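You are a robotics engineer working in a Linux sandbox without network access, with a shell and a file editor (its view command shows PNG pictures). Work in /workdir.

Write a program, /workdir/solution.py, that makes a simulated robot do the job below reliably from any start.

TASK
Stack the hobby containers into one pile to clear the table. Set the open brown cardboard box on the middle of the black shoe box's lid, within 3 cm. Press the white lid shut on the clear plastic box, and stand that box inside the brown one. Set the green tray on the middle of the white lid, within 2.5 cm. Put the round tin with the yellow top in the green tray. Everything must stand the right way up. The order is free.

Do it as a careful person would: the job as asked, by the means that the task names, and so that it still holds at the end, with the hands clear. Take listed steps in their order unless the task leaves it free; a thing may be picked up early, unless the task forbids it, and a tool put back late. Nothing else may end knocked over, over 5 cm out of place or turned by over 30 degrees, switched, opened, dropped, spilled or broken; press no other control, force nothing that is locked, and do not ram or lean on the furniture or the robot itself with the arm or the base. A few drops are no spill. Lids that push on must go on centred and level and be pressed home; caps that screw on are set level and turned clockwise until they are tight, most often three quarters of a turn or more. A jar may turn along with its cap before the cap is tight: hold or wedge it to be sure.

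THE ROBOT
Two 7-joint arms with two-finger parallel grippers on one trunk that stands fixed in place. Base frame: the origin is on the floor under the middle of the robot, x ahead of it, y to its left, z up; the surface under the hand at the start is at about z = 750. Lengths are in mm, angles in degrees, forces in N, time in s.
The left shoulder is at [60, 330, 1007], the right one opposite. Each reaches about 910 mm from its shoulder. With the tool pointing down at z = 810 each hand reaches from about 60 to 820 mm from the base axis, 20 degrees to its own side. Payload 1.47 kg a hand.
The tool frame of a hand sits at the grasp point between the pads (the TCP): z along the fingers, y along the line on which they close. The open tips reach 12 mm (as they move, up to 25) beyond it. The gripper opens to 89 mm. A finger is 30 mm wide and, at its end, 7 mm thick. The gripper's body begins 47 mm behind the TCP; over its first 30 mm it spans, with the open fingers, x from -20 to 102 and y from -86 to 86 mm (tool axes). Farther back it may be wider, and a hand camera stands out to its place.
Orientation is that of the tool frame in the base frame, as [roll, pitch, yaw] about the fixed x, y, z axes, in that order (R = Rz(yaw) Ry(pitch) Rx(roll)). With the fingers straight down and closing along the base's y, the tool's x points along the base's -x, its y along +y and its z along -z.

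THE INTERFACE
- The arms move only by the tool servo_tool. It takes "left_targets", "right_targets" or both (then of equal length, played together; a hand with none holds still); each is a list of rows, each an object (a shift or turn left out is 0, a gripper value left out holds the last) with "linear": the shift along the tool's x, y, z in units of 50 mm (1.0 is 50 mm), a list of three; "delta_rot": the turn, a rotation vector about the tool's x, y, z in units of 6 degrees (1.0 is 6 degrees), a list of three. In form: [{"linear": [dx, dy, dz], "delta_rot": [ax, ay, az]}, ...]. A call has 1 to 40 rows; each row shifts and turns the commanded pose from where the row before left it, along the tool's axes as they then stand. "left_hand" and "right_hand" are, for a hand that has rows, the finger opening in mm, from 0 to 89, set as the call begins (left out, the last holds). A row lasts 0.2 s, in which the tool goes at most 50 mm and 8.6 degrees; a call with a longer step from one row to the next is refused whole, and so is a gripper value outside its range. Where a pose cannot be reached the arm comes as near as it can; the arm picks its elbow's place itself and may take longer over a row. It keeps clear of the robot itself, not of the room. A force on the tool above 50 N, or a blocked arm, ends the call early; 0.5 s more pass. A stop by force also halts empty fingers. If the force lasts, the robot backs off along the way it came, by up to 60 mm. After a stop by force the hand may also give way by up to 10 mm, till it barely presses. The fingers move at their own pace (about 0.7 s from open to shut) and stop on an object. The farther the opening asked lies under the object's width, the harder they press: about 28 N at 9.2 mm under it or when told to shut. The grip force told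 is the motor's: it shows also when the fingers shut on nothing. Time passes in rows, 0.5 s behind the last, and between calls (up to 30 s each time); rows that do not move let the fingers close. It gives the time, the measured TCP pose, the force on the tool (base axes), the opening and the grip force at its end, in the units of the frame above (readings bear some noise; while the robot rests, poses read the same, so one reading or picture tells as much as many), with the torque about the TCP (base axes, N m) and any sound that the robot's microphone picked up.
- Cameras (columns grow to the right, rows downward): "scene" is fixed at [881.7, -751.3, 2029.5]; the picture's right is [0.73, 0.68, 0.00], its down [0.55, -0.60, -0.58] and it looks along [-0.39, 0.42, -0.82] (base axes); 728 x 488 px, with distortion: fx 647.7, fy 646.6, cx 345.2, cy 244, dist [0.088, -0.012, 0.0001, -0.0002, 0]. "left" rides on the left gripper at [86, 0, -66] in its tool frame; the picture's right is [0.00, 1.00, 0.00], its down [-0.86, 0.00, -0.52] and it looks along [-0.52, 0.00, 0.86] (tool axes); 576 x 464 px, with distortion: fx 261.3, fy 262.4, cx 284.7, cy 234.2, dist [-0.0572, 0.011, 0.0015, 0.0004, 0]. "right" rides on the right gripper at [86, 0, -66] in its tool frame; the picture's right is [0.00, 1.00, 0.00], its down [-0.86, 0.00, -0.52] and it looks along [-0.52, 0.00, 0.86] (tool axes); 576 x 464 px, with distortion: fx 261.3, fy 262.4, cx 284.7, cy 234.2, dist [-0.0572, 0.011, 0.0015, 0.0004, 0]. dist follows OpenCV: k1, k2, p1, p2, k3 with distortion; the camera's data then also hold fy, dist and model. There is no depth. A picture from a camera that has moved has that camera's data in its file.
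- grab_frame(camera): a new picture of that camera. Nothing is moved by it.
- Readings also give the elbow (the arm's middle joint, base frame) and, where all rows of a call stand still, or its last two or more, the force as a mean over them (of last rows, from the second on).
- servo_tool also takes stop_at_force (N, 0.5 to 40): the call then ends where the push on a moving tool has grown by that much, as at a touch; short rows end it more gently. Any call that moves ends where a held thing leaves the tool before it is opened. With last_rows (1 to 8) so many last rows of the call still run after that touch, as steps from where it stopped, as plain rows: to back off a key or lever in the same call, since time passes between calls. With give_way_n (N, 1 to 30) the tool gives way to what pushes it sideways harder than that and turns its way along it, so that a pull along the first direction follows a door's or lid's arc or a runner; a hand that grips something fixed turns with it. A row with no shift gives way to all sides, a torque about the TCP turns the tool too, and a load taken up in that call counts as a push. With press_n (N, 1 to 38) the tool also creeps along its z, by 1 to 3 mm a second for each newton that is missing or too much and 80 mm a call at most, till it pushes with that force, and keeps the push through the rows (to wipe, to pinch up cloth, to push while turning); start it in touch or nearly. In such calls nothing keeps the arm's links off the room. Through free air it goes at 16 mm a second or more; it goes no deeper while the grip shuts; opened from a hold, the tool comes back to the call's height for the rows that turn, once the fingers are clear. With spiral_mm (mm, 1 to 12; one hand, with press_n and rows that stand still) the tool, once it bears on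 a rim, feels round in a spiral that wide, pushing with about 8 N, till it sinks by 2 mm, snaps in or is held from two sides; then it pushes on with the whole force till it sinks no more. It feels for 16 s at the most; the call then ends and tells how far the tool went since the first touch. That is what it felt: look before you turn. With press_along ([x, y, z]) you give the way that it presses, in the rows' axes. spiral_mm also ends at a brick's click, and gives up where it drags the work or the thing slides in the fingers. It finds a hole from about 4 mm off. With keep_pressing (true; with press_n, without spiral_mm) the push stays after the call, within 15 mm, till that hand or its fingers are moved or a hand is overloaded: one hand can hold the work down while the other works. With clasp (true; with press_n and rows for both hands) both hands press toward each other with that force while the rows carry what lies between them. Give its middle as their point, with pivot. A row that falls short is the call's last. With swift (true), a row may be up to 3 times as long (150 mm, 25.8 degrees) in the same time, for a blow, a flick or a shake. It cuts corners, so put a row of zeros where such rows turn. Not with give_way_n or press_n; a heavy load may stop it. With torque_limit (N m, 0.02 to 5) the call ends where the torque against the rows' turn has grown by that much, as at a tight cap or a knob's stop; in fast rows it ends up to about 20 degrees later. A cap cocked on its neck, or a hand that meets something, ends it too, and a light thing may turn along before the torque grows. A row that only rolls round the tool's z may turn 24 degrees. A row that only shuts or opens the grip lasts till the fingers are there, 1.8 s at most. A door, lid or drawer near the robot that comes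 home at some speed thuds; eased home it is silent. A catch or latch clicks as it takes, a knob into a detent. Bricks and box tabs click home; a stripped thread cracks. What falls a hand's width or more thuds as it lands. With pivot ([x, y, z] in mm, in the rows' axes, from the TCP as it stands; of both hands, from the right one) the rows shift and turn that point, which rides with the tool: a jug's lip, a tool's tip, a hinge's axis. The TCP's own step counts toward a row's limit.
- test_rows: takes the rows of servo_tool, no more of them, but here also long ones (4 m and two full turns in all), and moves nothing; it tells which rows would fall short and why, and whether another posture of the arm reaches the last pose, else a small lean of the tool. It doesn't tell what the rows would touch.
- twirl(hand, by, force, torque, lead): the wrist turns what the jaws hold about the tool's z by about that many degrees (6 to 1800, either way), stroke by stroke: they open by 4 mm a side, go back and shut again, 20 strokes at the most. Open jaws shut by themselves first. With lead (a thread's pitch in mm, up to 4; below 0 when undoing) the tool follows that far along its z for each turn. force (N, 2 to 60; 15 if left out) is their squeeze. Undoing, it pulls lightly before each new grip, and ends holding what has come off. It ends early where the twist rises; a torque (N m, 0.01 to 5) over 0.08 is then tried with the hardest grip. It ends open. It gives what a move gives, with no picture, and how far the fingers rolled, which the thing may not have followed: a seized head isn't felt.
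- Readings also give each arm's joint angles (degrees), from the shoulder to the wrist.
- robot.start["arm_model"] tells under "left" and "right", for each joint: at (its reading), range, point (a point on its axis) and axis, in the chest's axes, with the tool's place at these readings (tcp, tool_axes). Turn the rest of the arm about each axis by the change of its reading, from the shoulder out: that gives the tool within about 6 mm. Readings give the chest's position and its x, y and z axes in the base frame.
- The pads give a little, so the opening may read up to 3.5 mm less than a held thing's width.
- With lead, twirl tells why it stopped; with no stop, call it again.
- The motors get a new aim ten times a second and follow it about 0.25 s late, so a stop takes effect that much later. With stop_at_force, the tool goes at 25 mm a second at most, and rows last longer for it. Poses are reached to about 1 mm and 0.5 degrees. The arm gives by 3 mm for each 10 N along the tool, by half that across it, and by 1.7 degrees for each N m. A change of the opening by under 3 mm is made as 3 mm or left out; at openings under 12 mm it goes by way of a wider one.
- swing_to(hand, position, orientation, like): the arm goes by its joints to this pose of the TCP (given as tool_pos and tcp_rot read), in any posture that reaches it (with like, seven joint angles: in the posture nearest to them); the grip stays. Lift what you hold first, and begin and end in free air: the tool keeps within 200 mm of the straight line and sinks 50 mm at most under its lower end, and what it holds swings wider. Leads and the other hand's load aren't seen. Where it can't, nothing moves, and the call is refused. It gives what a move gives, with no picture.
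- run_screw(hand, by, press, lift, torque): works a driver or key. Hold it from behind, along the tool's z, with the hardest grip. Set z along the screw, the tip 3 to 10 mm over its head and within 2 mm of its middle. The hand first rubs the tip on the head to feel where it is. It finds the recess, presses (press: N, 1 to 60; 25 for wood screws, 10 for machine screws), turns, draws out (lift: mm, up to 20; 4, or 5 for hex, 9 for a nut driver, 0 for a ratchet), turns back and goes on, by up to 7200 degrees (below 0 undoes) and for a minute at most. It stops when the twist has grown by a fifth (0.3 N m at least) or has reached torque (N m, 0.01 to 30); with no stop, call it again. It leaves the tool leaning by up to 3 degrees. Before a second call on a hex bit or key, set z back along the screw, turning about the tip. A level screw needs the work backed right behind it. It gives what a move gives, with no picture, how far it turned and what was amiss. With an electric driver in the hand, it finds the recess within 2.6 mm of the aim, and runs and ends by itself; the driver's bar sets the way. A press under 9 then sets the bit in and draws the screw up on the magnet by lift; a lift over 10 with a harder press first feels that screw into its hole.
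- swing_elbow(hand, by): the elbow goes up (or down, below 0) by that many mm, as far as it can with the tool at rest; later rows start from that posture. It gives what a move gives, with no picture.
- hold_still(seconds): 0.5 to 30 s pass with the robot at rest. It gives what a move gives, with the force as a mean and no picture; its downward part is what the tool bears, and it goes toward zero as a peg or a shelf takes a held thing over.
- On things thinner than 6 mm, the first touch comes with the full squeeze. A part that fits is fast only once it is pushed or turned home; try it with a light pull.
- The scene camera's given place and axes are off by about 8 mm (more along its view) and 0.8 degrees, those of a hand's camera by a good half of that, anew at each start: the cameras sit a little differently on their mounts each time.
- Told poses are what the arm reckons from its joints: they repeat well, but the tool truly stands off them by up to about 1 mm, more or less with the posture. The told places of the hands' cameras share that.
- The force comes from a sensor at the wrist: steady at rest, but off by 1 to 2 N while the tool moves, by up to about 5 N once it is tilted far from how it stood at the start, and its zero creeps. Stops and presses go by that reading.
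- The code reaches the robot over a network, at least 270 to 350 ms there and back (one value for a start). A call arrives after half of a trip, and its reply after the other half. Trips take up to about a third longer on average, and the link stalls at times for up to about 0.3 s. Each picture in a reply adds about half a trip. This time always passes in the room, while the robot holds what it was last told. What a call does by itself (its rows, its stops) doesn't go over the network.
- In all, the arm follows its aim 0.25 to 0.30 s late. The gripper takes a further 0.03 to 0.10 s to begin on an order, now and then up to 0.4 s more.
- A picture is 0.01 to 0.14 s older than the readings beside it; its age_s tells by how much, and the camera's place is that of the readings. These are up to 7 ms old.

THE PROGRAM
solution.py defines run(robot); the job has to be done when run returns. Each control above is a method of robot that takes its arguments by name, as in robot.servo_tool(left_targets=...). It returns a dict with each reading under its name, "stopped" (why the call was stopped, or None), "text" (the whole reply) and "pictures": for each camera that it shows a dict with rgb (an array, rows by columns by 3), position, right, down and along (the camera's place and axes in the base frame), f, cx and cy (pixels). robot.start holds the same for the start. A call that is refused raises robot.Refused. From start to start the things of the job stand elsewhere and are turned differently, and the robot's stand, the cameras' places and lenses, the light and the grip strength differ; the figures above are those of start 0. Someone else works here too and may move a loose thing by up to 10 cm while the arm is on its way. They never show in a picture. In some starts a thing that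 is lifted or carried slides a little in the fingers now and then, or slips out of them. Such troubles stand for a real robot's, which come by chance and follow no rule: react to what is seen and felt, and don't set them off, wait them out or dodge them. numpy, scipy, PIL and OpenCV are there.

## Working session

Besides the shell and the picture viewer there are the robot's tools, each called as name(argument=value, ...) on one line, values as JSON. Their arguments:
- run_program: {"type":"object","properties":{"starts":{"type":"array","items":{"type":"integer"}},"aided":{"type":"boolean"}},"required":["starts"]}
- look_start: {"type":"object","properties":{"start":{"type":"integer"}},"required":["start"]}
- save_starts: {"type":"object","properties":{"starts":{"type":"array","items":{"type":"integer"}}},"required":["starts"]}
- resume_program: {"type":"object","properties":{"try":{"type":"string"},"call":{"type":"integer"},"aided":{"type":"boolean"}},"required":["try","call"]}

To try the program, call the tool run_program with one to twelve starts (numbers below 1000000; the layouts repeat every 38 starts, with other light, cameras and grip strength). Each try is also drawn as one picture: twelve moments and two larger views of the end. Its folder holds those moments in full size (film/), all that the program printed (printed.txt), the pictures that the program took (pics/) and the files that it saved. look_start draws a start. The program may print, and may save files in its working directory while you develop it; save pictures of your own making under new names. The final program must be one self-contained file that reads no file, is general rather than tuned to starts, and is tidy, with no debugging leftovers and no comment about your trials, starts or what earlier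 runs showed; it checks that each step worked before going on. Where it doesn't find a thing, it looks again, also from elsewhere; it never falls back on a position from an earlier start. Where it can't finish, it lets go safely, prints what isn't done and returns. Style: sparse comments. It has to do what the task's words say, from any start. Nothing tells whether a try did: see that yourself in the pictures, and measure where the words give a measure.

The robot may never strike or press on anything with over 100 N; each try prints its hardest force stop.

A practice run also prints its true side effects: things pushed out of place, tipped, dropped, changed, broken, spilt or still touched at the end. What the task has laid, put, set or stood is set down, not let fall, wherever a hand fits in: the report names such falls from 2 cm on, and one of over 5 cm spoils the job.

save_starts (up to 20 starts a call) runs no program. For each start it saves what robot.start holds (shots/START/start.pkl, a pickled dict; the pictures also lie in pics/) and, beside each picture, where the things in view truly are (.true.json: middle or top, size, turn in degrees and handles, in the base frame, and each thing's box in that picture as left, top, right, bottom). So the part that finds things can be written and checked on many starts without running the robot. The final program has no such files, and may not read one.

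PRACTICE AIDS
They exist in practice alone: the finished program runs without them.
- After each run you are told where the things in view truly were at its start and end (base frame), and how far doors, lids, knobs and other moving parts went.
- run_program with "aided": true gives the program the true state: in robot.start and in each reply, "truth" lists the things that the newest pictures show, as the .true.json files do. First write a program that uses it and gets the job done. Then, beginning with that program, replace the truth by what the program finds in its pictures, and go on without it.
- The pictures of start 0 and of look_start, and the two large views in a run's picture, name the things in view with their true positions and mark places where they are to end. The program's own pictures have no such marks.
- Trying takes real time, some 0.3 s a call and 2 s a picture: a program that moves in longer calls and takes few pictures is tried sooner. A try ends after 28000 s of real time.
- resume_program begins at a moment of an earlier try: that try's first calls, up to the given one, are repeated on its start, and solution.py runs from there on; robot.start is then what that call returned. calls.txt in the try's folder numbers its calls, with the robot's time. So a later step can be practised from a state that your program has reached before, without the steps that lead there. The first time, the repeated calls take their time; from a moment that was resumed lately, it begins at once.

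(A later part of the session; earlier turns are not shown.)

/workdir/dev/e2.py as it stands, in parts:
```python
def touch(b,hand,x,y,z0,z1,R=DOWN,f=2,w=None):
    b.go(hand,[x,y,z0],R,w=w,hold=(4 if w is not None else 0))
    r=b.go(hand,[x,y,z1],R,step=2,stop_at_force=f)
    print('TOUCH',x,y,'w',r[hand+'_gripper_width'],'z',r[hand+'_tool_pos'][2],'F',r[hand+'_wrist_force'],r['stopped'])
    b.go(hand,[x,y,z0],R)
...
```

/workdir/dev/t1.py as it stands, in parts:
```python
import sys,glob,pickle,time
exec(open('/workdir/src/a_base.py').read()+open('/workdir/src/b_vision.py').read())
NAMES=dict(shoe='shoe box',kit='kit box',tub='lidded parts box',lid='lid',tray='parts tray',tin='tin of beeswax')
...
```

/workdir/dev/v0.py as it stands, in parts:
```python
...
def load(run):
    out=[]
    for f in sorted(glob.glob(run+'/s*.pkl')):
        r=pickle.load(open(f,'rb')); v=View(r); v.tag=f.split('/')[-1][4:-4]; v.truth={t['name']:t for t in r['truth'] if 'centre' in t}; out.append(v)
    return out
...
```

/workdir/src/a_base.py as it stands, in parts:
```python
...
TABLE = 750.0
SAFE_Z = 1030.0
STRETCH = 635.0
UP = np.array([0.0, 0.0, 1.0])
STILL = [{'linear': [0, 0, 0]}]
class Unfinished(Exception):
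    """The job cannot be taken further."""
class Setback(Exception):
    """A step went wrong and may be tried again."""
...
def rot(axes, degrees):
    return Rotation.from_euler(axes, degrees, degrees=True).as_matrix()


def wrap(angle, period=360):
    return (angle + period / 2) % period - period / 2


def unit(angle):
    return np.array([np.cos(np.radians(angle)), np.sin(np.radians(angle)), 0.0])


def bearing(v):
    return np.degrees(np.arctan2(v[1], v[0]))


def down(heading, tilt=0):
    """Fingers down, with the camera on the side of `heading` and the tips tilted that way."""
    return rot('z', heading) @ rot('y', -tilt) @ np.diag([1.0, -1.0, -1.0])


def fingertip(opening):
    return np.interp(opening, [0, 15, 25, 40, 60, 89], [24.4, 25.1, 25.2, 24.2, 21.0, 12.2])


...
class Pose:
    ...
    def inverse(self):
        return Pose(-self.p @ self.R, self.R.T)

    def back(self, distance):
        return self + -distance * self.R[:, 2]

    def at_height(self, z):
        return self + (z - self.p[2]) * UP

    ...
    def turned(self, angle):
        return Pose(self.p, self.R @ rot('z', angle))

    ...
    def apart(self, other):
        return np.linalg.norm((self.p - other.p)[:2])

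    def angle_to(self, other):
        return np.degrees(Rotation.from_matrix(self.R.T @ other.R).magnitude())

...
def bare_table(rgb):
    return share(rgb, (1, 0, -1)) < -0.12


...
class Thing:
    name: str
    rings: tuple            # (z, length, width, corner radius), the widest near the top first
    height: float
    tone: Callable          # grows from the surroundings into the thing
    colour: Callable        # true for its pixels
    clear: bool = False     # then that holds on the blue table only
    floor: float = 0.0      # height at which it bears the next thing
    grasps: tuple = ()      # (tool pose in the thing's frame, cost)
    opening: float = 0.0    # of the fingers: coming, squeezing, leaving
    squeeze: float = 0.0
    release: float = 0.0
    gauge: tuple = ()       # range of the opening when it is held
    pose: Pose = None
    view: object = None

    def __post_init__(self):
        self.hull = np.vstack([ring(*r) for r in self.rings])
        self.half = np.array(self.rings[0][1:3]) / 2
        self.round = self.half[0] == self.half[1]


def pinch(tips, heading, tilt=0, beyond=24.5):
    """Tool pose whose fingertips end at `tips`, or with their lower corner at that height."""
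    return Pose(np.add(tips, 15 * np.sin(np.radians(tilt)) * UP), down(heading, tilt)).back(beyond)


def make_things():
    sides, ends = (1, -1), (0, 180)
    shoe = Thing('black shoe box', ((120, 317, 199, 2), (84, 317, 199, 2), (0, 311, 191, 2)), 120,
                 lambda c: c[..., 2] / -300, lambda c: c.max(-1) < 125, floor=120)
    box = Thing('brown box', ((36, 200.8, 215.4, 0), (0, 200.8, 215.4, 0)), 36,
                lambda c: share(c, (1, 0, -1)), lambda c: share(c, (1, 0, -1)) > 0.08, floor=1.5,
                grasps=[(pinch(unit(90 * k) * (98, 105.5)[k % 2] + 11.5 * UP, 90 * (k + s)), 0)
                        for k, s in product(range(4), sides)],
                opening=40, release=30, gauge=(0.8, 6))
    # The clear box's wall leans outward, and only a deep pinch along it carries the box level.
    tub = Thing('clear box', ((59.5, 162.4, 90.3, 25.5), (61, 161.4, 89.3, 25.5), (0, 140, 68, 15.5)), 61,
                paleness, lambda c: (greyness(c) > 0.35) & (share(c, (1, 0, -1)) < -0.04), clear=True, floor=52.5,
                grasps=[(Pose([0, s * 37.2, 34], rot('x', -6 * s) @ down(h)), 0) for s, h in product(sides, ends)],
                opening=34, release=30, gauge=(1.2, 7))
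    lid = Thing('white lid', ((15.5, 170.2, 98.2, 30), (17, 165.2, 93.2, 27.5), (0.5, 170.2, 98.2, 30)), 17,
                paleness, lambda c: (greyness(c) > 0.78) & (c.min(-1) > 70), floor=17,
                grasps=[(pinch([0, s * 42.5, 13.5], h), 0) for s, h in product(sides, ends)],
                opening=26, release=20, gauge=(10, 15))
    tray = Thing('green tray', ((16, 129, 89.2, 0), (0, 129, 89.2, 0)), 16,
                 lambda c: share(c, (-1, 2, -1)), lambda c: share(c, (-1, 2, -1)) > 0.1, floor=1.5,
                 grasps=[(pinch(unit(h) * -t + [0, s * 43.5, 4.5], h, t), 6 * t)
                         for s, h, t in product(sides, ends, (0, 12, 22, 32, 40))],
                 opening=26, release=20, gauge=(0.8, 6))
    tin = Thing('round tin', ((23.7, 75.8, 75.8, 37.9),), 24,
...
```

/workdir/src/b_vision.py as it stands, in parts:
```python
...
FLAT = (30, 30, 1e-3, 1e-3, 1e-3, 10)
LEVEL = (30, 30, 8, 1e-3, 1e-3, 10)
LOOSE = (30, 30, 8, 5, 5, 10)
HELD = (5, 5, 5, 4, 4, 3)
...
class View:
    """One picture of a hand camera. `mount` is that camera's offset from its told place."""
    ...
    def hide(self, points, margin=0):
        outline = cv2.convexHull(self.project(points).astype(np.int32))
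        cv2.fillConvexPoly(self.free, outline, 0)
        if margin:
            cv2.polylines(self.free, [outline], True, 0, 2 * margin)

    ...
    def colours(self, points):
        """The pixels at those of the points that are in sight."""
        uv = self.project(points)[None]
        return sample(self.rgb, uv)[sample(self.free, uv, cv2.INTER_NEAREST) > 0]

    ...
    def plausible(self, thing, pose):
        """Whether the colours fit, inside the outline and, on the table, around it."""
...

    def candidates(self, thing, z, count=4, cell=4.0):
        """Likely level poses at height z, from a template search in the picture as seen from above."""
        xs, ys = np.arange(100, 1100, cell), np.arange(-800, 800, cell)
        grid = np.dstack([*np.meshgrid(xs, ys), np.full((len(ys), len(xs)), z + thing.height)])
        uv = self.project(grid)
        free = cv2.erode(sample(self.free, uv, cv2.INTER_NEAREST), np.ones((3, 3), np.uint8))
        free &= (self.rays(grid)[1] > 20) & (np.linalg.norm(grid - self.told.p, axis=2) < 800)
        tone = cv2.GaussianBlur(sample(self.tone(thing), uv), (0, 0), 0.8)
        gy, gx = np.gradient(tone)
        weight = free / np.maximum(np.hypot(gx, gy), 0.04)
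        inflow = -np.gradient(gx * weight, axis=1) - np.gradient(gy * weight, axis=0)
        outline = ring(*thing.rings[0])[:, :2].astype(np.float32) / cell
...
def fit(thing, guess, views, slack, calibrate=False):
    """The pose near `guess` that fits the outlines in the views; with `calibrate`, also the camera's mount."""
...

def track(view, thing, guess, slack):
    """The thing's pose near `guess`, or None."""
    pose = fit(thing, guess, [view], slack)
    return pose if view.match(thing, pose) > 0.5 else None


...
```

```bash
cd /workdir; python - <<'E'
s=open('src/a_base.py').read()
s=s.replace("""                grasps=[(pinch(unit(90 * k) * (98, 105.5)[k % 2] + 11.5 * UP, 90 * (k + s)), 0)
""","""                grasps=[(pinch(rot('z', 90 * k) @ [(98, 105.5)[k % 2], 20 * s, 11.5], 90 * (k + s)), 0)
""")
s=s.replace("""    floor: float = 0.0  ""","""    flat: bool = True       # lies level when left to itself
    floor: float = 0.0  """)
s=s.replace("(c.min(-1) > 70), floor=17,","(c.min(-1) > 70), flat=False, floor=17,")
s=s.replace("clear=True, floor=52.5","clear=True, floor=60.5")
s=s.replace("""        self.round = self.half[0] == self.half[1]
""","""        self.round = self.half[0] == self.half[1]
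        self.sight = 130 + 0.7 * np.linalg.norm(self.half) ** 1.08
""".replace("130 + 0.7 * np.linalg.norm(self.half) ** 1.08","max(160, 1.7 * np.linalg.norm(self.half))"))
s=s.replace("""def fingertip(""","""def heading(R):
    return bearing(R[:, 1]) + 90


def fingertip(""")
s=s.replace('''def down(heading, tilt=0):
    """Fingers down, with the camera on the side of `heading` and the tips tilted that way."""
    return rot('z', heading)''','''def down(way, tilt=0):
    """Fingers down, with the camera on the side of the heading `way` and the tips tilted to that side."""
    return rot('z', way)''')
s=s.replace("def pinch(tips, heading, tilt=0","def pinch(tips, way, tilt=0").replace("down(heading, tilt))","down(way, tilt))")
open('src/a_base.py','w').write(s)
s=open('src/b_vision.py').read()
s=s.replace('''    def candidates(self, thing, z, count=4, cell=4.0):
        """Likely level poses at height z, from a template search in the picture as seen from above."""
        xs, ys = np.arange(100, 1100, cell), np.arange(-800, 800, cell)
''','''    def candidates(self, thing, area, count=4, cell=4.0):
        """Likely level poses in an area (middle, half sizes), by a template search in the view from above."""
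        (x, y, z), (dx, dy) = area
        xs, ys = np.arange(x - dx, x + dx, cell), np.arange(y - dy, y + dy, cell)
''')
a=s.index("def track(")
s=s[:a]+'''def track(view, thing, guesses, slack):
    """The best pose near one of the guesses, or None."""
    score, best = 0.5, None
    for guess in guesses:
        pose = fit(thing, guess, [view], slack)
        match = view.match(thing, pose)
        if match > score + 0.03:
            score, best = match, pose
        if score > 0.85:
            break
    return best


def locate(view, thing, areas, guess=None, least=0.55):
    """The pose of a thing at rest in one of the areas, or None. It is level unless the picture says otherwise."""
    def judge(pose):
        pose = fit(thing, pose, [view], LOOSE)
        return view.plausible(thing, pose) * (view.match(thing, pose) - 0.012 * max(0, pose.tilt - 4)), pose

    score, pose = judge(guess) if guess else (0, None)
    if score < 0.85:
        others = [judge(fit(thing, start, [view], LEVEL)) for area in areas for start in view.candidates(thing, area)]
        score, pose = max([(score, pose)] + others, key=lambda found: found[0])
    if score < least:
        return None
    z = min((middle[2] for middle, _ in areas), key=lambda z: abs(z - pose.p[2]))
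    if thing.flat and abs(z - pose.p[2]) < 9:
        level = fit(thing, pose.level(z), [view], FLAT)
        if view.match(thing, level) > score - 0.12:
            return level
    return pose


'''
open('src/b_vision.py','w').write(s)
E
cat > src/c_arm.py <<'E'
# ---------------------------------------------------------------- moving

class Arm:
    """One arm with its camera. `aim` is the commanded pose, `tool` the measured one."""

    def __init__(self, robot, side):
        self.robot, self.side = robot, side
        self.sign = 1 if side == 'left' else -1
        self.shoulder = np.add(robot.start['chest position'], robot.start['arm_model'][side]['point'][0])
        self.rest = Pose([340, self.sign * 450, 1100], down(0))
        self.mount = np.zeros(6)
        self.load = None
        self.read(robot.start)
        self.aim = self.tool

    def read(self, reply):
        self.tool = Pose(reply[self.side + '_tool_pos'], rot('xyz', reply[self.side + '_tcp_rot']))
        self.opening = reply[self.side + '_gripper_width']
        self.told = reply.get('text') or ''

    def look(self):
        picture = self.robot.grab_frame(camera=self.side)['pictures'][self.side]
        return View(picture, self.mount, self.tool, self.opening)

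    def azimuth(self, pose):
        return bearing(pose.p - self.shoulder)

    def radius(self, pose):
        return np.linalg.norm((pose.p - self.shoulder)[:2])

    def twist(self, pose):
        return wrap(heading(pose.R) - self.azimuth(pose))

    def stretch(self, pose):
        """Distance from the shoulder to the nearest place that the wrist's first joint can take."""
        wrist = pose.back(247).p - self.shoulder
        along = wrist @ pose.R[:, 2]
        return np.hypot(np.linalg.norm(wrist - along * pose.R[:, 2]) - 76, along)

    def effort(self, pose):
        twist, radius = abs(self.twist(pose)), self.radius(pose)
        return (0.3 * twist + 10 * max(0, twist - 145) + 0.2 * radius + 2 * max(0, 300 - radius)
                + 10 * max(0, self.stretch(pose + 30 * UP) - STRETCH + 5))

    def reachable(self, pose):
        """The pose, shifted toward or away from the shoulder as far as reach demands."""
        outward = unit(self.azimuth(pose))
        pose = pose + outward * max(0, 260 - self.radius(pose))
        while self.stretch(pose) > STRETCH and self.radius(pose) > 300:
            pose = pose + -4 * outward
        return pose

    def rows(self, start, end, step):
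        """A straight move whose turn goes the way round that keeps the wrist within its range."""
        a, b = (self.azimuth(pose) + self.twist(pose) for pose in (start, end))
        first = rot('z', -a) @ start.R
        lean = Rotation.from_matrix(first.T @ rot('z', -b) @ end.R).as_rotvec()
        turn = abs(b - a) + np.degrees(np.linalg.norm(lean))
        count = int(np.ceil(max(1, np.linalg.norm(end.p - start.p) / step, turn / 8.4)))
        rows, R = [], start.R
        for t in np.arange(1, count + 1) / count:
            then = rot('z', a + t * (b - a)) @ first @ Rotation.from_rotvec(t * lean).as_matrix()
            rows.append({'linear': ((end.p - start.p) @ R / count / 50).tolist(),
                         'delta_rot': (Rotation.from_matrix(R.T @ then).as_rotvec(degrees=True) / 6).tolist()})
            R = then
        return rows

    def servo(self, rows, opening=None, **options):
        """Plays the rows and gives the reason if they were stopped. Notices a lost load."""
        if opening is not None:
            options[self.side + '_hand'] = float(opening)
        stop = ''
        for i in range(0, len(rows), 40):
            reply = self.robot.servo_tool(**{self.side + '_targets': rows[i:i + 40]}, **options)
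            self.read(reply)
            stop = reply['stopped'] or ''
            if stop:
                break
        if stop or 'press_n' in options:
            self.aim = self.tool
        if self.load and ('left the tool' in stop or self.opening < self.load.gauge[0]):
            thing, self.load, self.aim = self.load, None, self.tool
            raise Setback(f'the {thing.name} slipped out')
        return stop

    def move(self, *poses, step=45, opening=None):
        rows = [row for start, end in zip((self.aim, *poses), poses) for row in self.rows(start, end, step)]
        self.aim = poses[-1]
        stop = self.servo(rows + STILL, opening)
        if stop or np.linalg.norm(self.tool.p - poses[-1].p) > 5 or self.tool.angle_to(poses[-1]) > 4:
            self.aim = self.tool
            raise Setback(f'the {self.side} arm did not get through')

    def feel(self, pose, force, step=2):
        """Goes slowly toward the pose; true if something was touched on the way."""
        start, self.aim = self.aim, pose
        return bool(self.servo(self.rows(start, pose, step), stop_at_force=force))

    def grip(self, opening):
        self.servo(STILL * 3, opening)

    def travel(self, pose, opening=None):
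        """Goes to a pose in free air, passing above everything on the table."""
        start, end = self.aim, self.reachable(pose)
        z = max(SAFE_Z, min(start.p[2], end.p[2]))
        over = [self.reachable(p.at_height(z)) for p in (start, end) if p.p[2] < z and start.apart(end) > 30]
        self.move(*over, end, opening=opening)

    def park(self):
        if self.aim is not self.rest:
            self.travel(self.rest)

    def unfold(self):
        """Swings to the resting place in a posture from which the whole table can be worked."""
        try:
            self.read(self.robot.swing_to(hand=self.side, position=self.rest.p.tolist(), orientation=[180, 0, 0],
                                          like=[0, -20, 0, 110, 0, 90, 0]))
        except self.robot.Refused:
            return False
        arrived = np.linalg.norm(self.tool.p - self.rest.p) < 5
        self.aim = self.rest if arrived else self.tool
        return arrived

    def viewpoint(self, thing, turn=0, farther=0):
        """A pose from which the camera has the whole thing in sight."""
        top = thing.pose + thing.height * UP
        tilt = np.clip((self.radius(top) - 600) / 6, 0, 35)
        R = down(self.azimuth(top), tilt) @ rot('z', -turn)
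        return Pose(top.p, R).back(thing.sight + farther)

    def lookouts(self):
        """Poses that between them show this arm's part of the table."""
        return [Pose([x, self.sign * y, z], down(self.sign * way, tilt)) for x, y, z, way, tilt in (
            (480, 480, 1200, 90, 0), (560, 250, 1180, 0, 25), (400, 450, 1180, 0, 0),
            (470, 150, 1180, -45, 0), (600, 480, 1150, 10, 25), (640, 150, 1130, -20, 30))]


E
cat > src/d_job.py <<'E'
# ---------------------------------------------------------------- the job

class Job:
    TRIES = 6

    def __init__(self, robot):
        self.left, self.right = self.arms = Arm(robot, 'left'), Arm(robot, 'right')
        self.things = self.shoe, self.box, self.tub, self.lid, self.tray, self.tin = make_things()
        self.pile = []
        self.album = []
        self.origin = None

    def steps(self):
        return (('get both hands and cameras ready', self.prepare),
                ('set the brown box on the shoe box', lambda: self.stack(self.box, 15, (0, 90, 180, 270))),
                ('stand the clear box in the brown one', lambda: self.stack(self.tub, 25, (0, 180))),
                ('press the white lid shut', self.close_tub),
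                ('set the green tray on the lid', lambda: self.stack(self.tray, 12, (0, 180))),
                ('put the tin in the tray', lambda: self.stack(self.tin, 28, (90, 270))))

    def retry(self, action):
        for _ in range(self.TRIES):
            try:
                return action()
            except Setback as setback:
                print(f'Trying again: {setback}.')
                reason = setback
                self.recover()
        raise Unfinished(reason)

    def use(self, arm):
        for other in self.arms:
            if other is not arm:
                other.park()
        return arm

    def nearest(self, pose):
        return min(self.arms, key=lambda arm: arm.radius(pose))

    # Finding things

    def areas(self):
        """Where a thing can lie: on the table, on the shoe box or in the brown one, and on top of the pile."""
        areas = [((600, 0, TABLE), (500, 800))]
        for base in dict.fromkeys(self.pile[1:2] + self.pile[-1:]):
            areas.append((base.pose.p + base.floor * UP, (280, 240)))
        return areas

    def spot(self, view, thing, guess=None, least=0.55):
        areas = self.areas()
        if thing in self.pile:
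            areas = [(thing.pose.p, (300, 300))]
        pose = locate(view, thing, areas, guess, least)
        if pose:
            thing.pose, thing.view = pose, view
        return pose is not None

    def inspect(self, arm, thing):
        """Looks at a thing from close by and renews its pose; false if it isn't there."""
        self.use(arm).travel(arm.viewpoint(thing))
        return self.spot(arm.look(), thing, thing.pose)

    def overviews(self, first):
        """Pictures of the table: those at hand, then new ones from either side, then all with less demand."""
        yield from ((arm, view, 0.8) for arm, view in reversed(self.album) if arm is first)
        fresh = []
        for arm in sorted(self.arms, key=lambda arm: arm is not first):
            for pose in arm.lookouts():
                self.use(arm).travel(pose)
                fresh.append((arm, arm.look()))
                self.album = self.album[-5:] + fresh[-1:]
                yield *fresh[-1], 0.8
        yield from ((arm, view, 0.55) for arm, view in fresh)

    def find(self, thing):
        """Looks where the thing was last, then all over the table."""
        arm = self.left if thing in (self.shoe, self.box, self.tin) else self.right
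        if thing.pose and self.inspect(arm if thing.pose.p[1] * arm.sign > -150 else self.nearest(thing.pose), thing):
            return
        for arm, view, least in self.overviews(arm):
            if self.spot(view, thing, least=least) and self.inspect(arm, thing):
                return
        raise Unfinished(f'the {thing.name} is not to be seen standing upright')

    def calibrate(self, arm, thing):
        """Finds how the camera sits on the hand, from pictures of one thing taken with the hand turned about."""
        self.find(thing)
        views = []
        for turn, farther in ((0, 0), (-110, 0), (0, 170), (110, 0)):
            self.use(arm).travel(arm.viewpoint(thing, turn, farther))
            view = arm.look()
            if self.spot(view, thing, thing.pose):
                views.append((view, thing.pose))
        if len(views) >= 3:
            middle = Pose(np.mean([pose.p for _, pose in views], 0), views[0][1].R).level(TABLE)
            views = [view for view, _ in views]
            for start in (middle, middle.turned(90)):
                pose, arm.mount[:] = fit(thing, start, views, FLAT, calibrate=True)
                if min(view.match(thing, pose) for view in views) > 0.55:
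                    thing.pose = pose
                    return
        arm.mount[:] = 0
        raise Setback(f'the {arm.side} camera\'s pictures of the {thing.name} do not agree')

    def prepare(self):
        waiting = [self.right, self.left]
        for _ in range(3):
            waiting = [arm for arm in waiting if not arm.unfold()]
        self.retry(lambda: self.calibrate(self.right, self.tub))
        self.retry(lambda: self.calibrate(self.left, self.box))
        self.retry(lambda: self.find(self.shoe))
        self.pile.append(self.shoe)

    # Picking up and setting down

    def crowding(self, thing, tool):
        """A cost for a hand that comes near other things, or a finger that comes down on something."""
        span = 45 + thing.opening / 2
        body = tool @ list(product((-42, 0, 50, 105), (-span, 0, span), (-47, -100)))
        cost = 0.0
        for other in self.things:
            if other.pose and other is not thing:
                local = other.pose.inverse() @ body
                gap = np.max(np.c_[abs(local[:, :2]) - other.half, local[:, 2] - other.height], 1).min()
                cost += 20 * max(0, 25 - gap)
        lanes = product((-15, 0, 15), (1, -1), (6, 12, 18))
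        feet = tool @ [(x, side * (thing.opening / 2 + y), fingertip(thing.opening)) for x, side, y in lanes]
        outside = (abs(thing.pose.inverse() @ feet)[:, :2] > thing.half + 3).any(1)
        if outside.any() and thing.pose.p[2] < TABLE + 50:
            cost += 8 * (~bare_table(thing.view.colours(feet[outside] * [1, 1, 0] + TABLE * UP))).sum()
        return cost

    def plan(self, thing, turns):
        """The easiest arm and grasp, and the turn about the vertical that the thing gets on the pile."""
        base = self.pile[-1]
        lengthwise = (self.shoe if base is self.box else base).pose.yaw
        options = []
        for grasp, cost in thing.grasps:
            tool = thing.pose @ grasp
            cost += self.crowding(thing, tool)
            for arm, turn in product(self.arms, turns):
                yaw = lengthwise + turn - heading(grasp.R)
                there = Pose(base.pose.p + base.floor * UP, rot('z', yaw)) @ grasp
                options.append((cost + arm.effort(tool) + arm.effort(there), arm, grasp, yaw - base.pose.yaw))
        return min(options, key=lambda option: option[0])[1:]

    def confirm(self, arm, thing, within):
        """Looks again on the way in and follows small changes."""
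        before = thing.pose
        if not self.spot(arm.look(), thing, before):
            raise Setback(f'the {thing.name} is no longer where it was seen')
        turn = wrap(thing.pose.yaw - before.yaw)
        thing.pose = thing.pose.turned(-turn if thing.round else -180 * round(turn / 180))
        if thing.pose.apart(before) > within or abs(wrap(thing.pose.yaw - before.yaw)) > 8:
            raise Setback(f'the {thing.name} has been moved')

    def pick(self, arm, thing, grasp):
        """Takes the thing and gives its pose in the hand."""
        self.use(arm).travel((thing.pose @ grasp).back(thing.sight), thing.opening)
        self.confirm(arm, thing, 20)
        tips = (grasp @ [0, 0, fingertip(thing.opening)])[2]
        arm.move((thing.pose @ grasp).back((thing.height + 16 - tips) / -grasp.R[2, 2]), step=30)
        self.confirm(arm, thing, 10)
        tool = thing.pose @ grasp
        if thing is self.lid:
            # Its rim stands only 3 mm above its middle, so the inner finger has to bear on that.
            arm.move(tool.back(9), step=10)
            if not arm.feel(tool.back(-7), 2):
                raise Setback('the lid was not felt under the finger')
            arm.servo(STILL * 4, 0, press_n=3)
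        else:
            arm.move(Pose(tool.back((tool.p - arm.aim.p) @ tool.R[:, 2]).p, tool.R), step=10)
            if arm.feel(tool, 3, step=4) and np.linalg.norm(arm.tool.p - tool.p) > 4:
                raise Setback(f'a finger met something beside the {thing.name}')
            arm.grip(thing.squeeze)
        held = track(arm.look(), thing, [thing.pose], HELD)
        if not thing.gauge[0] <= arm.opening <= thing.gauge[1] or not held:
            raise Setback(f'the {thing.name} is not held as it should be')
        arm.load, self.origin, thing.pose = thing, arm.aim, held
        return arm.tool.inverse() @ held

    def carry(self, arm, end):
        lifted = arm.reachable(arm.aim.at_height(max(end.p[2], arm.aim.p[2] + 55)))
        arm.move(arm.aim + 12 * UP, step=4)
        arm.move(lifted, step=25)
        arm.move(end, step=30)

    def put(self, arm, thing, held, turn, shift):
        """Carries the thing over the pile, corrects for how it lies in the hand by then, and sets it down."""
        base = self.pile[-1]

        def goal():
            seat = base.pose.level(base.pose.p[2] + base.floor).turned(turn)
            return Pose(seat @ shift, seat.R)

        self.carry(arm, goal() @ held.inverse() + (base.height - base.floor + 45) * UP)
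        view = arm.look()
        slides = [Pose(R=rot('xy', a)) @ held for a in ((0, 0), (9, 0), (-9, 0), (0, 9), (0, -9))]
        seen = track(view, thing, [arm.tool @ slide for slide in slides], HELD) or arm.tool @ held
        view.hide(seen @ np.vstack([thing.hull, thing.hull * [1, 1, 0]]), 5)
        base.pose = track(view, base, [base.pose], FLAT) or base.pose
        tool = goal() @ seen.inverse() @ arm.tool
        arm.move(tool.at_height(arm.aim.p[2]), tool + 22 * UP, step=12)
        touched = arm.feel(tool + -12 * UP, 1 if thing is self.lid else 2)
        if touched and arm.tool.p[2] > tool.p[2] + 5:
            touched = arm.feel(tool + -12 * UP, 2)
        if not touched or arm.tool.p[2] > tool.p[2] + 11:
            raise Setback(f'the {thing.name} did not come to rest on the {base.name}')
        thing.pose = goal()
        self.let_go(arm)

    def let_go(self, arm):
        thing, arm.load = arm.load, None
        arm.grip(thing.release)
        arm.move(arm.aim.back(thing.height + 20), step=15)

    def recover(self):
        """Sets a load back where it was taken, and gets the hands up and out of the way."""
        for arm in self.arms:
            try:
                if arm.load:
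                    self.carry(arm, arm.reachable(self.origin.at_height(max(arm.aim.p[2] + 55, self.origin.p[2]))))
                    arm.move(self.origin + 25 * UP, step=25)
                    arm.feel(self.origin + -10 * UP, 2)
                    self.let_go(arm)
            except Setback:
                if arm.load:
                    arm.feel(arm.aim.at_height(TABLE), 2, step=4)
                    arm.load = None
            if arm.aim is not arm.rest:
                self.withdraw(arm)

    def withdraw(self, arm):
        try:
            if arm.aim.p[2] < SAFE_Z:
                arm.grip(min(89, arm.opening + (14 if arm.opening > 60 else 0 if arm.opening > 19 else 20)))
                arm.move(arm.reachable(arm.aim.back(70)), step=15)
        except Setback:
            pass

    def place(self, thing, tolerance, turns, tilt=3):
        """Moves the thing until it is seen to sit on top of the pile."""
        base = self.pile[-1]
        self.find(thing)
        if self.sits(thing, tolerance, tilt):
            return
        if thing is self.lid and thing.pose.R[2, 0] > 0:
            thing.pose = thing.pose.turned(180)
        arm, grasp, turn = self.plan(thing, turns)
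        # The lid fits too closely to be aimed home. It is laid on overhanging the near side and the end
        # with the long tab (on which it stood raised), and is then nudged in.
        shift = [-3.5, 4 * np.sign(grasp.p[1]), 0] if thing is self.lid else [0, 0, 0]
        self.put(arm, thing, self.pick(arm, thing, grasp), turn, shift)
        self.find(thing)
        if not self.sits(thing, tolerance, tilt):
            raise Setback(f'the {thing.name} does not sit right on the {base.name}')

    def sits(self, thing, tolerance, tilt):
        base = self.pile[-1]
        return (thing.pose.apart(base.pose) < tolerance and thing.pose.tilt < tilt
                and abs(thing.pose.p[2] - base.pose.p[2] - base.floor) < 3 + tilt)

    def stack(self, thing, tolerance, turns):
        self.retry(lambda: self.place(thing, tolerance, turns, 5))
        self.pile.append(thing)

    # The lid

    def easiest(self, point, ways):
        arm, pose = min(((arm, Pose(point, down(way))) for arm, way in product(self.arms, ways)),
                        key=lambda option: option[0].effort(option[1]) - 80 * (option[0].aim is not option[0].rest))
        return self.use(arm), pose

    def nudge(self, axis, side, rim):
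        """Pushes one side of the loose lid inward with the back of a finger, till its skirt drops over the rim."""
        lid = self.lid.pose
        outward = side * unit(lid.yaw + 90 * axis)
        edge = lid.at_height(rim + fingertip(0) - 5).p + outward * self.lid.half[axis]
        arm, pose = self.easiest(edge, (bearing(outward) + 90, bearing(outward) - 90))
        start = pose + 24 * outward
        arm.travel(start + 40 * UP, 0)
        if arm.feel(start, 3, step=5):
            raise Setback('a finger met something beside the lid')
        arm.feel(pose + 1 * outward, 8)
        arm.move(start, start + 40 * UP, step=15)

    def lid_level(self, arm, pose):
        """Height of the lid's middle, by touch."""
        if not arm.feel(pose + -10 * UP, 2):
            raise Setback('the lid was not felt under the fingers')
        return arm.tool.p[2] - fingertip(0)

    def press(self, rim):
        """Presses the lid home, if it is felt to lie down on the rim; false if it still rides on its skirt."""
        arm, pose = self.easiest(self.lid.pose.at_height(rim + 4.5 + fingertip(0)).p,
                                 self.lid.pose.yaw + np.arange(0, 360, 90))
        arm.travel(pose + 35 * UP, 0)
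        arm.move(pose + 14 * UP, step=12)
        loose = self.lid_level(arm, pose)
        if loose > rim + 7:
            arm.move(pose + 35 * UP, step=15)
            return False
        for force in (15, 25, 32, 38):
            arm.servo(STILL * 8, press_n=force)
            snapped = 'snap' in arm.told
            if snapped:
                break
        else:
            arm.servo(STILL * 6, press_n=10)
            arm.feel(arm.aim + -18 * UP, 35, step=0.6)
            snapped = 'snap' in arm.told
        arm.move(pose + 10 * UP, step=6)
        shut = self.lid_level(arm, pose)
        arm.move(pose + 35 * UP, step=15)
        return snapped or shut < min(loose - 1.2, rim + 3.6)

    def seat_lid(self):
        rim = self.tub.pose.p[2] + self.tub.height
        self.place(self.lid, 30, (0, 180), 16)
        pushed = []
        for _ in range(8):
            lid = self.lid.pose
            rise = 2 * self.lid.half * lid.R[2, :2]
            if abs(rise).max() < 6 and self.press(rim):
                return
            sides = sorted(product((0, 1), (1, -1)), key=lambda s: s[1] * rise[s[0]] + 5 * pushed.count(s))
            pushed.append(sides[0])
            self.nudge(*sides[0], rim)
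            self.find(self.lid)
            self.tub.pose = Pose(self.lid.pose.level(self.tub.pose.p[2]).p, self.tub.pose.R)
        raise Setback('the lid has not gone down on the rim')

    def close_tub(self):
        self.retry(self.seat_lid)
        z = self.tub.pose.p[2] + self.tub.height - 10.5
        self.retry(lambda: self.find(self.lid))
        self.lid.pose = fit(self.lid, self.lid.pose.level(z), [self.lid.view], FLAT)
        self.tub.pose = self.lid.pose.at_height(self.tub.pose.p[2])
        self.pile.append(self.lid)

    def clear_hands(self):
        self.recover()
        for arm in self.arms:
            try:
                arm.park()
            except Setback:
                arm.unfold()


def run(robot):
    job = Job(robot)
    todo = list(job.steps())
    try:
        while todo:
            todo[0][1]()
            todo.pop(0)
        print('The pile is complete.')
    except (Unfinished, robot.Refused) as reason:
        print(f'Stopped: {reason}. Not done: ' + '; '.join(name for name, _ in todo) + '.')
    job.clear_hands()
E
cat > dev/wrap.py <<'E'


# ======== dev wrapper
import pickle as _pk, sys as _sys, traceback as _tb
_LOG=open('log.txt','w'); _TR={}; _N=[0]; _T=[0]
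_NAMES={'black shoe box':'shoe box','brown box':'kit box','clear box':'lidded parts box','white lid':'lid','green tray':'parts tray','round tin':'tin of beeswax'}
def _log(*a): print('%6.1f'%_T[0],*[np.round(x,1).tolist() if isinstance(x,(np.ndarray,np.floating,float)) else x for x in a],file=_LOG,flush=True)
_print=print
def _say(*a): _log('SAY',*a); _print(*a)
def _err(thing,pose):
    if pose is None: return 'NONE'
    s='%s y%.1f t%.1f'%(pose.p.round(1).tolist(),pose.yaw,pose.tilt); t=_TR.get(_NAMES[thing.name])
    if t:
        c=np.array(t['centre']); d=(pose@[0,0,t['size'][2]/2]-c)@rot('z',t['yaw'])
        s+=' ERR %s %.1f (true t%d)'%(d.round(1).tolist(),0 if thing.round else wrap(pose.yaw-t['yaw'],180),t['tilt'])
    return s
class _Robot:
    def __init__(s,r): s.r=r; s.start=r.start; s.Refused=r.Refused
    def __getattr__(s,n):
        def call(**k):
            r=getattr(s.r,n)(**k); _T[0]=r.get('time_s',_T[0])
            for t in r.get('truth',[]):
                if 'centre' in t: _TR[t['name']]=t
            if n=='servo_tool':
                a='left' if 'left_targets' in k else 'right'
                snd=[l for l in r['text'].split('\n') if l.startswith('heard')]
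                _log('   ',a[0],len(k[a+'_targets']),{q:v for q,v in k.items() if 'targets' not in q} or '',r[a+'_tool_pos'],r[a+'_tcp_rot'],'F',r.get(a+'_mean force',r[a+'_wrist_force']),'w',r[a+'_gripper_width'],(r['stopped'] or '')[11:75],snd or '')
            return r
        return call
def _hook(cls,name,f):
    old=getattr(cls,name)
    def new(*a,**k):
        r=old(*a,**k); f(r,*a,**k); return r
    setattr(cls,name,new)
def _looked(v,arm):
    v.n=_N[0]; _N[0]+=1; v.why=_sys._getframe(2).f_code.co_name
    _pk.dump(dict(pictures={arm.side:v.picture},p=arm.tool.p,R=arm.tool.R,w=arm.opening,mount=arm.mount.copy(),truth=list(_TR.values())),open('s%03d_%s.pkl'%(v.n,v.why),'wb'))
_hook(Arm,'look',_looked)
_hook(Job,'plan',lambda r,j,t,*a:_log('PLAN',t.name,r[0].side,r[1].p,'head',heading((t.pose@r[1]).R),'tilt',180-r[1].tilt))
_hook(Job,'calibrate',lambda r,j,arm,t:_log('CAL',arm.side,np.round(arm.mount,2).tolist(),_err(t,t.pose)))
_hook(Job,'lid_level',lambda r,j,*a:_log('LEVEL',r-j.tub.pose.p[2]-61))
_hook(Job,'nudge',lambda r,j,*a:_log('NUDGE',a[:2]))
_hook(Job,'let_go',lambda r,j,*a:_log('LETGO'))
_locate,_track,_run=locate,track,run
def locate(v,t,*a,**k):
    p=_locate(v,t,*a,**k); _log('SEE',v.n,v.why,t.name,'%.2f'%(v.match(t,p) if p else 0),_err(t,p)); return p
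def track(v,t,*a,**k):
    p=_track(v,t,*a,**k); _log('TRACK',v.n,v.why,t.name,'%.2f'%(v.match(t,p) if p else 0),_err(t,p)); return p
def run(robot):
    import builtins
    globals()['print']=lambda *a,**k:_print(*a,**k) if k else _say(*a)
    try: _run(_Robot(robot))
    except Exception: _log('CRASH',_tb.format_exc()); raise
E
sed -i "s/^def _log(\*a): print(/def _log(*a): _print(/" dev/wrap.py
cat > dev/build.sh <<'E'
#!/bin/bash
cd /workdir; cat src/a_base.py src/b_vision.py src/c_arm.py src/d_job.py > dev/final.py
if [ "$1" = final ]; then cp dev/final.py solution.py; else cat dev/final.py dev/wrap.py > solution.py; fi
python -m pyflakes dev/final.py 2>/dev/null; python -c "import ast;ast.parse(open('solution.py').read())"; wc -l dev/final.py
E
chmod +x dev/build.sh; dev/build.sh
```

```text
903 dev/final.py
```

run_program(starts=[0], aided=true)

```text
start 0: the program ran to its end; ended at 462 s after 203 calls; force stops 0; side effects: none; picture: runs/020_start0/film.png
truly, at the start (base frame, mm): kit box middle [369.0, 424.0, 768.0], turned 103.0 degrees; box lid middle [390.0, 50.0, 852.0], turned 0.0 degrees; lidded parts box middle [393.0, -473.0, 780.0], turned -141.0 degrees; kit box top [369.0, 424.0, 751.0], turned 103.0 degrees; parts tray middle [649.0, -155.0, 758.0], turned 0.0 degrees; lid middle [460.0, -180.0, 763.0], turned -90.0 degrees; tin of beeswax middle [478.0, 223.0, 762.0], turned -74.0 degrees; parts tray top [649.0, -155.0, 751.0], turned 0.0 degrees; shoe box middle [390.0, 50.0, 808.0], turned 0.0 degrees; plywood sheet middle [675.0, -335.0, 751.0], turned -8.0 degrees; hub disc middle [716.0, -305.0, 751.0], turned -8.0 degrees; front bumper middle [593.0, 27.0, 751.0], turned -12.0 degrees; spoked wheel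 middle [654.0, -82.0, 751.0], turned 6.0 degrees; side panel middle [685.0, 140.0, 807.0], turned 18.0 degrees; rear bumper middle [617.0, 60.0, 751.0], turned -49.0 degrees; hub disc middle [636.0, 83.0, 751.0], turned -25.0 degrees
truly, at the end (base frame, mm): kit box middle [402.0, 40.0, 887.0], turned 0.0 degrees; box lid middle [391.0, 48.0, 851.0], turned 0.0 degrees; lidded parts box middle [386.0, 54.0, 902.0], turned -179.0 degrees; kit box top [402.0, 40.0, 871.0], turned 0.0 degrees; parts tray middle [649.0, -155.0, 758.0], turned 0.0 degrees; lid middle [386.0, 54.0, 931.0], turned 1.0 degrees; tin of beeswax middle [478.0, 223.0, 762.0], turned -74.0 degrees; parts tray top [649.0, -155.0, 751.0], turned 0.0 degrees; display base middle [605.0, -555.0, 756.0], turned -90.0 degrees
Trying again: the left arm did not get through.
Trying again: the left arm did not get through.
Trying again: the left arm did not get through.
Trying again: the left arm did not get through.
Trying again: the left arm did not get through.
Trying again: the left arm did not get through.
Stopped: the left arm did not get through. Not done: press the white lid shut; set the green tray on the lid; put the tin in the tray.
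```

```bash
cd /workdir; grep -vE "^ *[0-9.]+     [lr] " $(ls -d runs/* | tail -1)/log.txt | cut -c1-170
```

```text
  10.2 SEE 0 overviews clear box 1.00 [391.1, -473.7, 750.0] y38.8 t0.0 ERR [1.9, -0.7, 0.5] -0.2 (true t0)
  14.1 SEE 1 inspect clear box 1.00 [393.0, -473.8, 754.4] y39.1 t0.6 ERR [0.5, 0.9, 4.9] 0.1 (true t0)
  15.8 SEE 2 calibrate clear box 1.00 [392.8, -473.6, 754.1] y39.1 t0.5 ERR [0.5, 0.6, 4.6] 0.1 (true t0)
  20.2 SEE 3 calibrate clear box 1.00 [392.1, -473.5, 754.8] y39.0 t0.5 ERR [0.8, -0.2, 5.3] -0.0 (true t0)
  24.6 SEE 4 calibrate clear box 1.00 [393.6, -473.3, 750.0] y39.1 t0.0 ERR [-0.3, 0.6, 0.5] 0.1 (true t0)
  29.0 SEE 5 calibrate clear box 1.00 [393.6, -472.3, 754.6] y39.0 t0.6 ERR [-0.7, 0.1, 5.1] -0.0 (true t0)
  29.0 CAL right [-0.95, -2.6, 3.92, -0.15, 0.07, 0.05] [393.1, -473.2, 750.0] y38.9 t0.0 ERR [0.1, 0.2, 0.5] -0.1 (true t0)
  36.4 SEE 6 overviews brown box 0.99 [375.1, 423.8, 739.2] y103.6 t1.9 ERR [-2.0, -6.4, -10.8] 0.6 (true t0)
  41.5 SEE 7 inspect brown box 0.96 [369.2, 420.5, 741.5] y103.7 t0.7 ERR [-3.3, 0.5, -8.5] 0.7 (true t0)
  44.6 SEE 8 calibrate brown box 0.97 [369.3, 420.2, 741.6] y103.7 t0.9 ERR [-3.5, 0.5, -8.4] 0.7 (true t0)
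  50.2 SEE 9 calibrate brown box 1.00 [364.0, 427.2, 743.7] y103.7 t0.3 ERR [4.3, 4.1, -6.3] 0.7 (true t0)
  55.9 SEE 10 calibrate brown box 0.99 [369.4, 420.7, 742.0] y103.7 t1.7 ERR [-3.0, -0.2, -8.0] 0.7 (true t0)
  61.3 SEE 11 calibrate brown box 1.00 [373.6, 427.7, 742.6] y103.9 t0.9 ERR [2.3, -5.3, -7.4] 0.9 (true t0)
  61.3 CAL left [-4.51, 1.41, -7.19, -0.22, -0.09, 0.05] [369.0, 425.7, 750.0] y103.6 t0.0 ERR [1.6, -0.4, -0.0] 0.6 (true t0)
  61.3 SEE 6 overviews black shoe box 0.97 [391.0, 51.3, 750.0] y0.3 t0.0 ERR [1.0, 1.3, -0.0] 0.3 (true t0)
  68.6 SEE 12 inspect black shoe box 0.76 [389.2, 51.5, 750.0] y0.2 t0.0 ERR [-0.8, 1.5, -0.0] 0.2 (true t0)
  73.7 SEE 13 inspect brown box 0.96 [369.2, 425.7, 750.0] y103.6 t0.0 ERR [1.6, -0.6, -0.0] 0.6 (true t0)
  73.7 PLAN brown box left [-98.0, -20.0, 36.0] head 13.6 tilt 0.0
  77.1 SEE 14 confirm brown box 0.94 [369.3, 424.4, 750.0] y103.7 t0.0 ERR [0.4, -0.4, -0.0] 0.7 (true t0)
  80.2 SEE 15 confirm brown box 0.76 [369.1, 425.6, 750.0] y103.6 t0.0 ERR [1.5, -0.5, 0.0] 0.6 (true t0)
  87.3 TRACK 16 pick brown box 0.78 [368.5, 428.6, 749.8] y103.8 t1.1 ERR [0.7, -0.5, -0.2] -0.2 (true t0)
  95.6 TRACK 17 put brown box 0.78 [387.6, 53.5, 914.1] y0.3 t0.2 ERR [-0.4, 0.5, 1.1] 0.3 (true t1)
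  95.6 TRACK 17 put black shoe box 0.00 NONE
 104.4 LETGO
 108.5 SEE 18 inspect brown box 0.84 [387.8, 53.7, 871.0] y-0.1 t2.6 ERR [0.6, 1.8, 1.0] -0.1 (true t0)
 114.6 SEE 19 inspect clear box 1.00 [392.9, -473.1, 750.0] y39.0 t0.0 ERR [0.1, 0.1, 0.5] -0.0 (true t0)
 114.6 PLAN clear box right [0.0, 37.2, 34.0] head 39.0 tilt 6.0
 120.1 SEE 20 confirm clear box 1.00 [393.0, -472.9, 750.0] y38.9 t0.0 ERR [-0.0, -0.1, 0.5] -0.1 (true t0)
 122.5 SEE 21 confirm clear box 1.00 [392.4, -472.8, 750.0] y38.9 t0.0 ERR [0.4, -0.5, 0.5] -0.1 (true t0)
 130.4 TRACK 22 pick clear box 0.81 [394.9, -474.8, 749.1] y38.8 t1.3 ERR [-0.1, -0.6, -1.4] -0.2 (true t0)
 139.9 TRACK 23 put clear box 0.68 [390.2, 54.0, 952.1] y1.2 t1.5 ERR [-1.3, 0.8, 0.5] 1.2 (true t2)
 139.9 TRACK 23 put brown box 0.72 [386.9, 51.7, 871.0] y0.2 t2.6 ERR [-0.3, -0.2, 1.0] 0.2 (true t0)
 150.2 LETGO
 154.1 SEE 24 inspect clear box 0.98 [388.2, 52.5, 872.5] y-0.8 t0.0 ERR [-0.2, 0.5, 1.0] 0.2 (true t0)
 154.1 SEE 0 overviews white lid 0.99 [459.3, -180.4, 761.6] y90.2 t1.0 ERR [0.2, -0.7, 7.1] 0.2 (true t3)
 159.1 SEE 25 inspect white lid 1.00 [459.8, -180.3, 754.5] y90.1 t3.2 ERR [0.8, -0.1, 0.0] 0.1 (true t3)
 159.1 PLAN white lid right [0.0, -42.5, 38.0] head -89.9 tilt 0.0
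 165.5 SEE 26 confirm white lid 1.00 [460.0, -180.0, 754.9] y-90.0 t3.4 ERR [0.5, -0.0, 0.4] -0.0 (true t3)
 168.1 SEE 27 confirm white lid 1.00 [460.6, -179.8, 755.0] y-90.0 t3.7 ERR [0.4, 0.6, 0.5] 0.0 (true t3)
 174.8 TRACK 28 pick white lid 0.94 [460.7, -179.3, 755.2] y-89.9 t4.0 ERR [-0.1, 0.7, -0.4] 0.1 (true t3)
 183.4 TRACK 29 put white lid 0.88 [383.2, 47.4, 978.4] y-0.4 t1.1 ERR [0.2, -0.7, -0.1] 0.6 (true t1)
 183.4 TRACK 29 put clear box 0.00 NONE
 192.6 LETGO
 196.5 SEE 30 inspect white lid 0.93 [384.3, 49.6, 931.7] y-0.5 t6.3 ERR [0.6, 2.0, 1.1] 0.5 (true t8)
 211.7 NUDGE (0, -1)
 218.7 SEE 31 inspect white lid 1.00 [396.2, 50.6, 924.2] y0.4 t2.0 ERR [0.2, -0.7, -0.3] 0.4 (true t0)
 230.2 LEVEL 3.8
 236.8 SAY Trying again: the left arm did not get through.
 248.1 SEE 32 inspect white lid 1.00 [393.5, 43.9, 922.2] y0.4 t1.5 ERR [0.6, -1.3, -0.3] 0.4 (true t0)
 260.4 LEVEL 1.7
 281.4 SAY Trying again: the left arm did not get through.
 292.0 SEE 33 inspect white lid 1.00 [393.1, 45.2, 921.6] y0.3 t1.4 ERR [0.1, -1.0, -0.9] 0.3 (true t0)
 303.6 LEVEL 1.9
 324.5 SAY Trying again: the left arm did not get through.
 334.9 SEE 34 inspect white lid 1.00 [392.0, 47.4, 921.7] y0.4 t1.4 ERR [0.0, -0.8, -0.8] -0.6 (true t0)
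 346.8 LEVEL 1.7
 367.8 SAY Trying again: the left arm did not get through.
 378.2 SEE 35 inspect white lid 1.00 [390.5, 50.0, 921.8] y0.4 t1.0 ERR [0.6, -0.2, -0.7] -0.6 (true t0)
 389.9 LEVEL 1.8
 410.9 SAY Trying again: the left arm did not get through.
 421.2 SEE 36 inspect white lid 1.00 [388.3, 51.2, 921.8] y0.9 t1.5 ERR [0.4, -1.0, -0.7] -0.1 (true t0)
 432.7 LEVEL 1.8
 453.7 SAY Trying again: the left arm did not get through.
 457.6 SAY Stopped: the left arm did not get through. Not done: press the white lid shut; set the green tray on the lid; put the tin in the tray.
```

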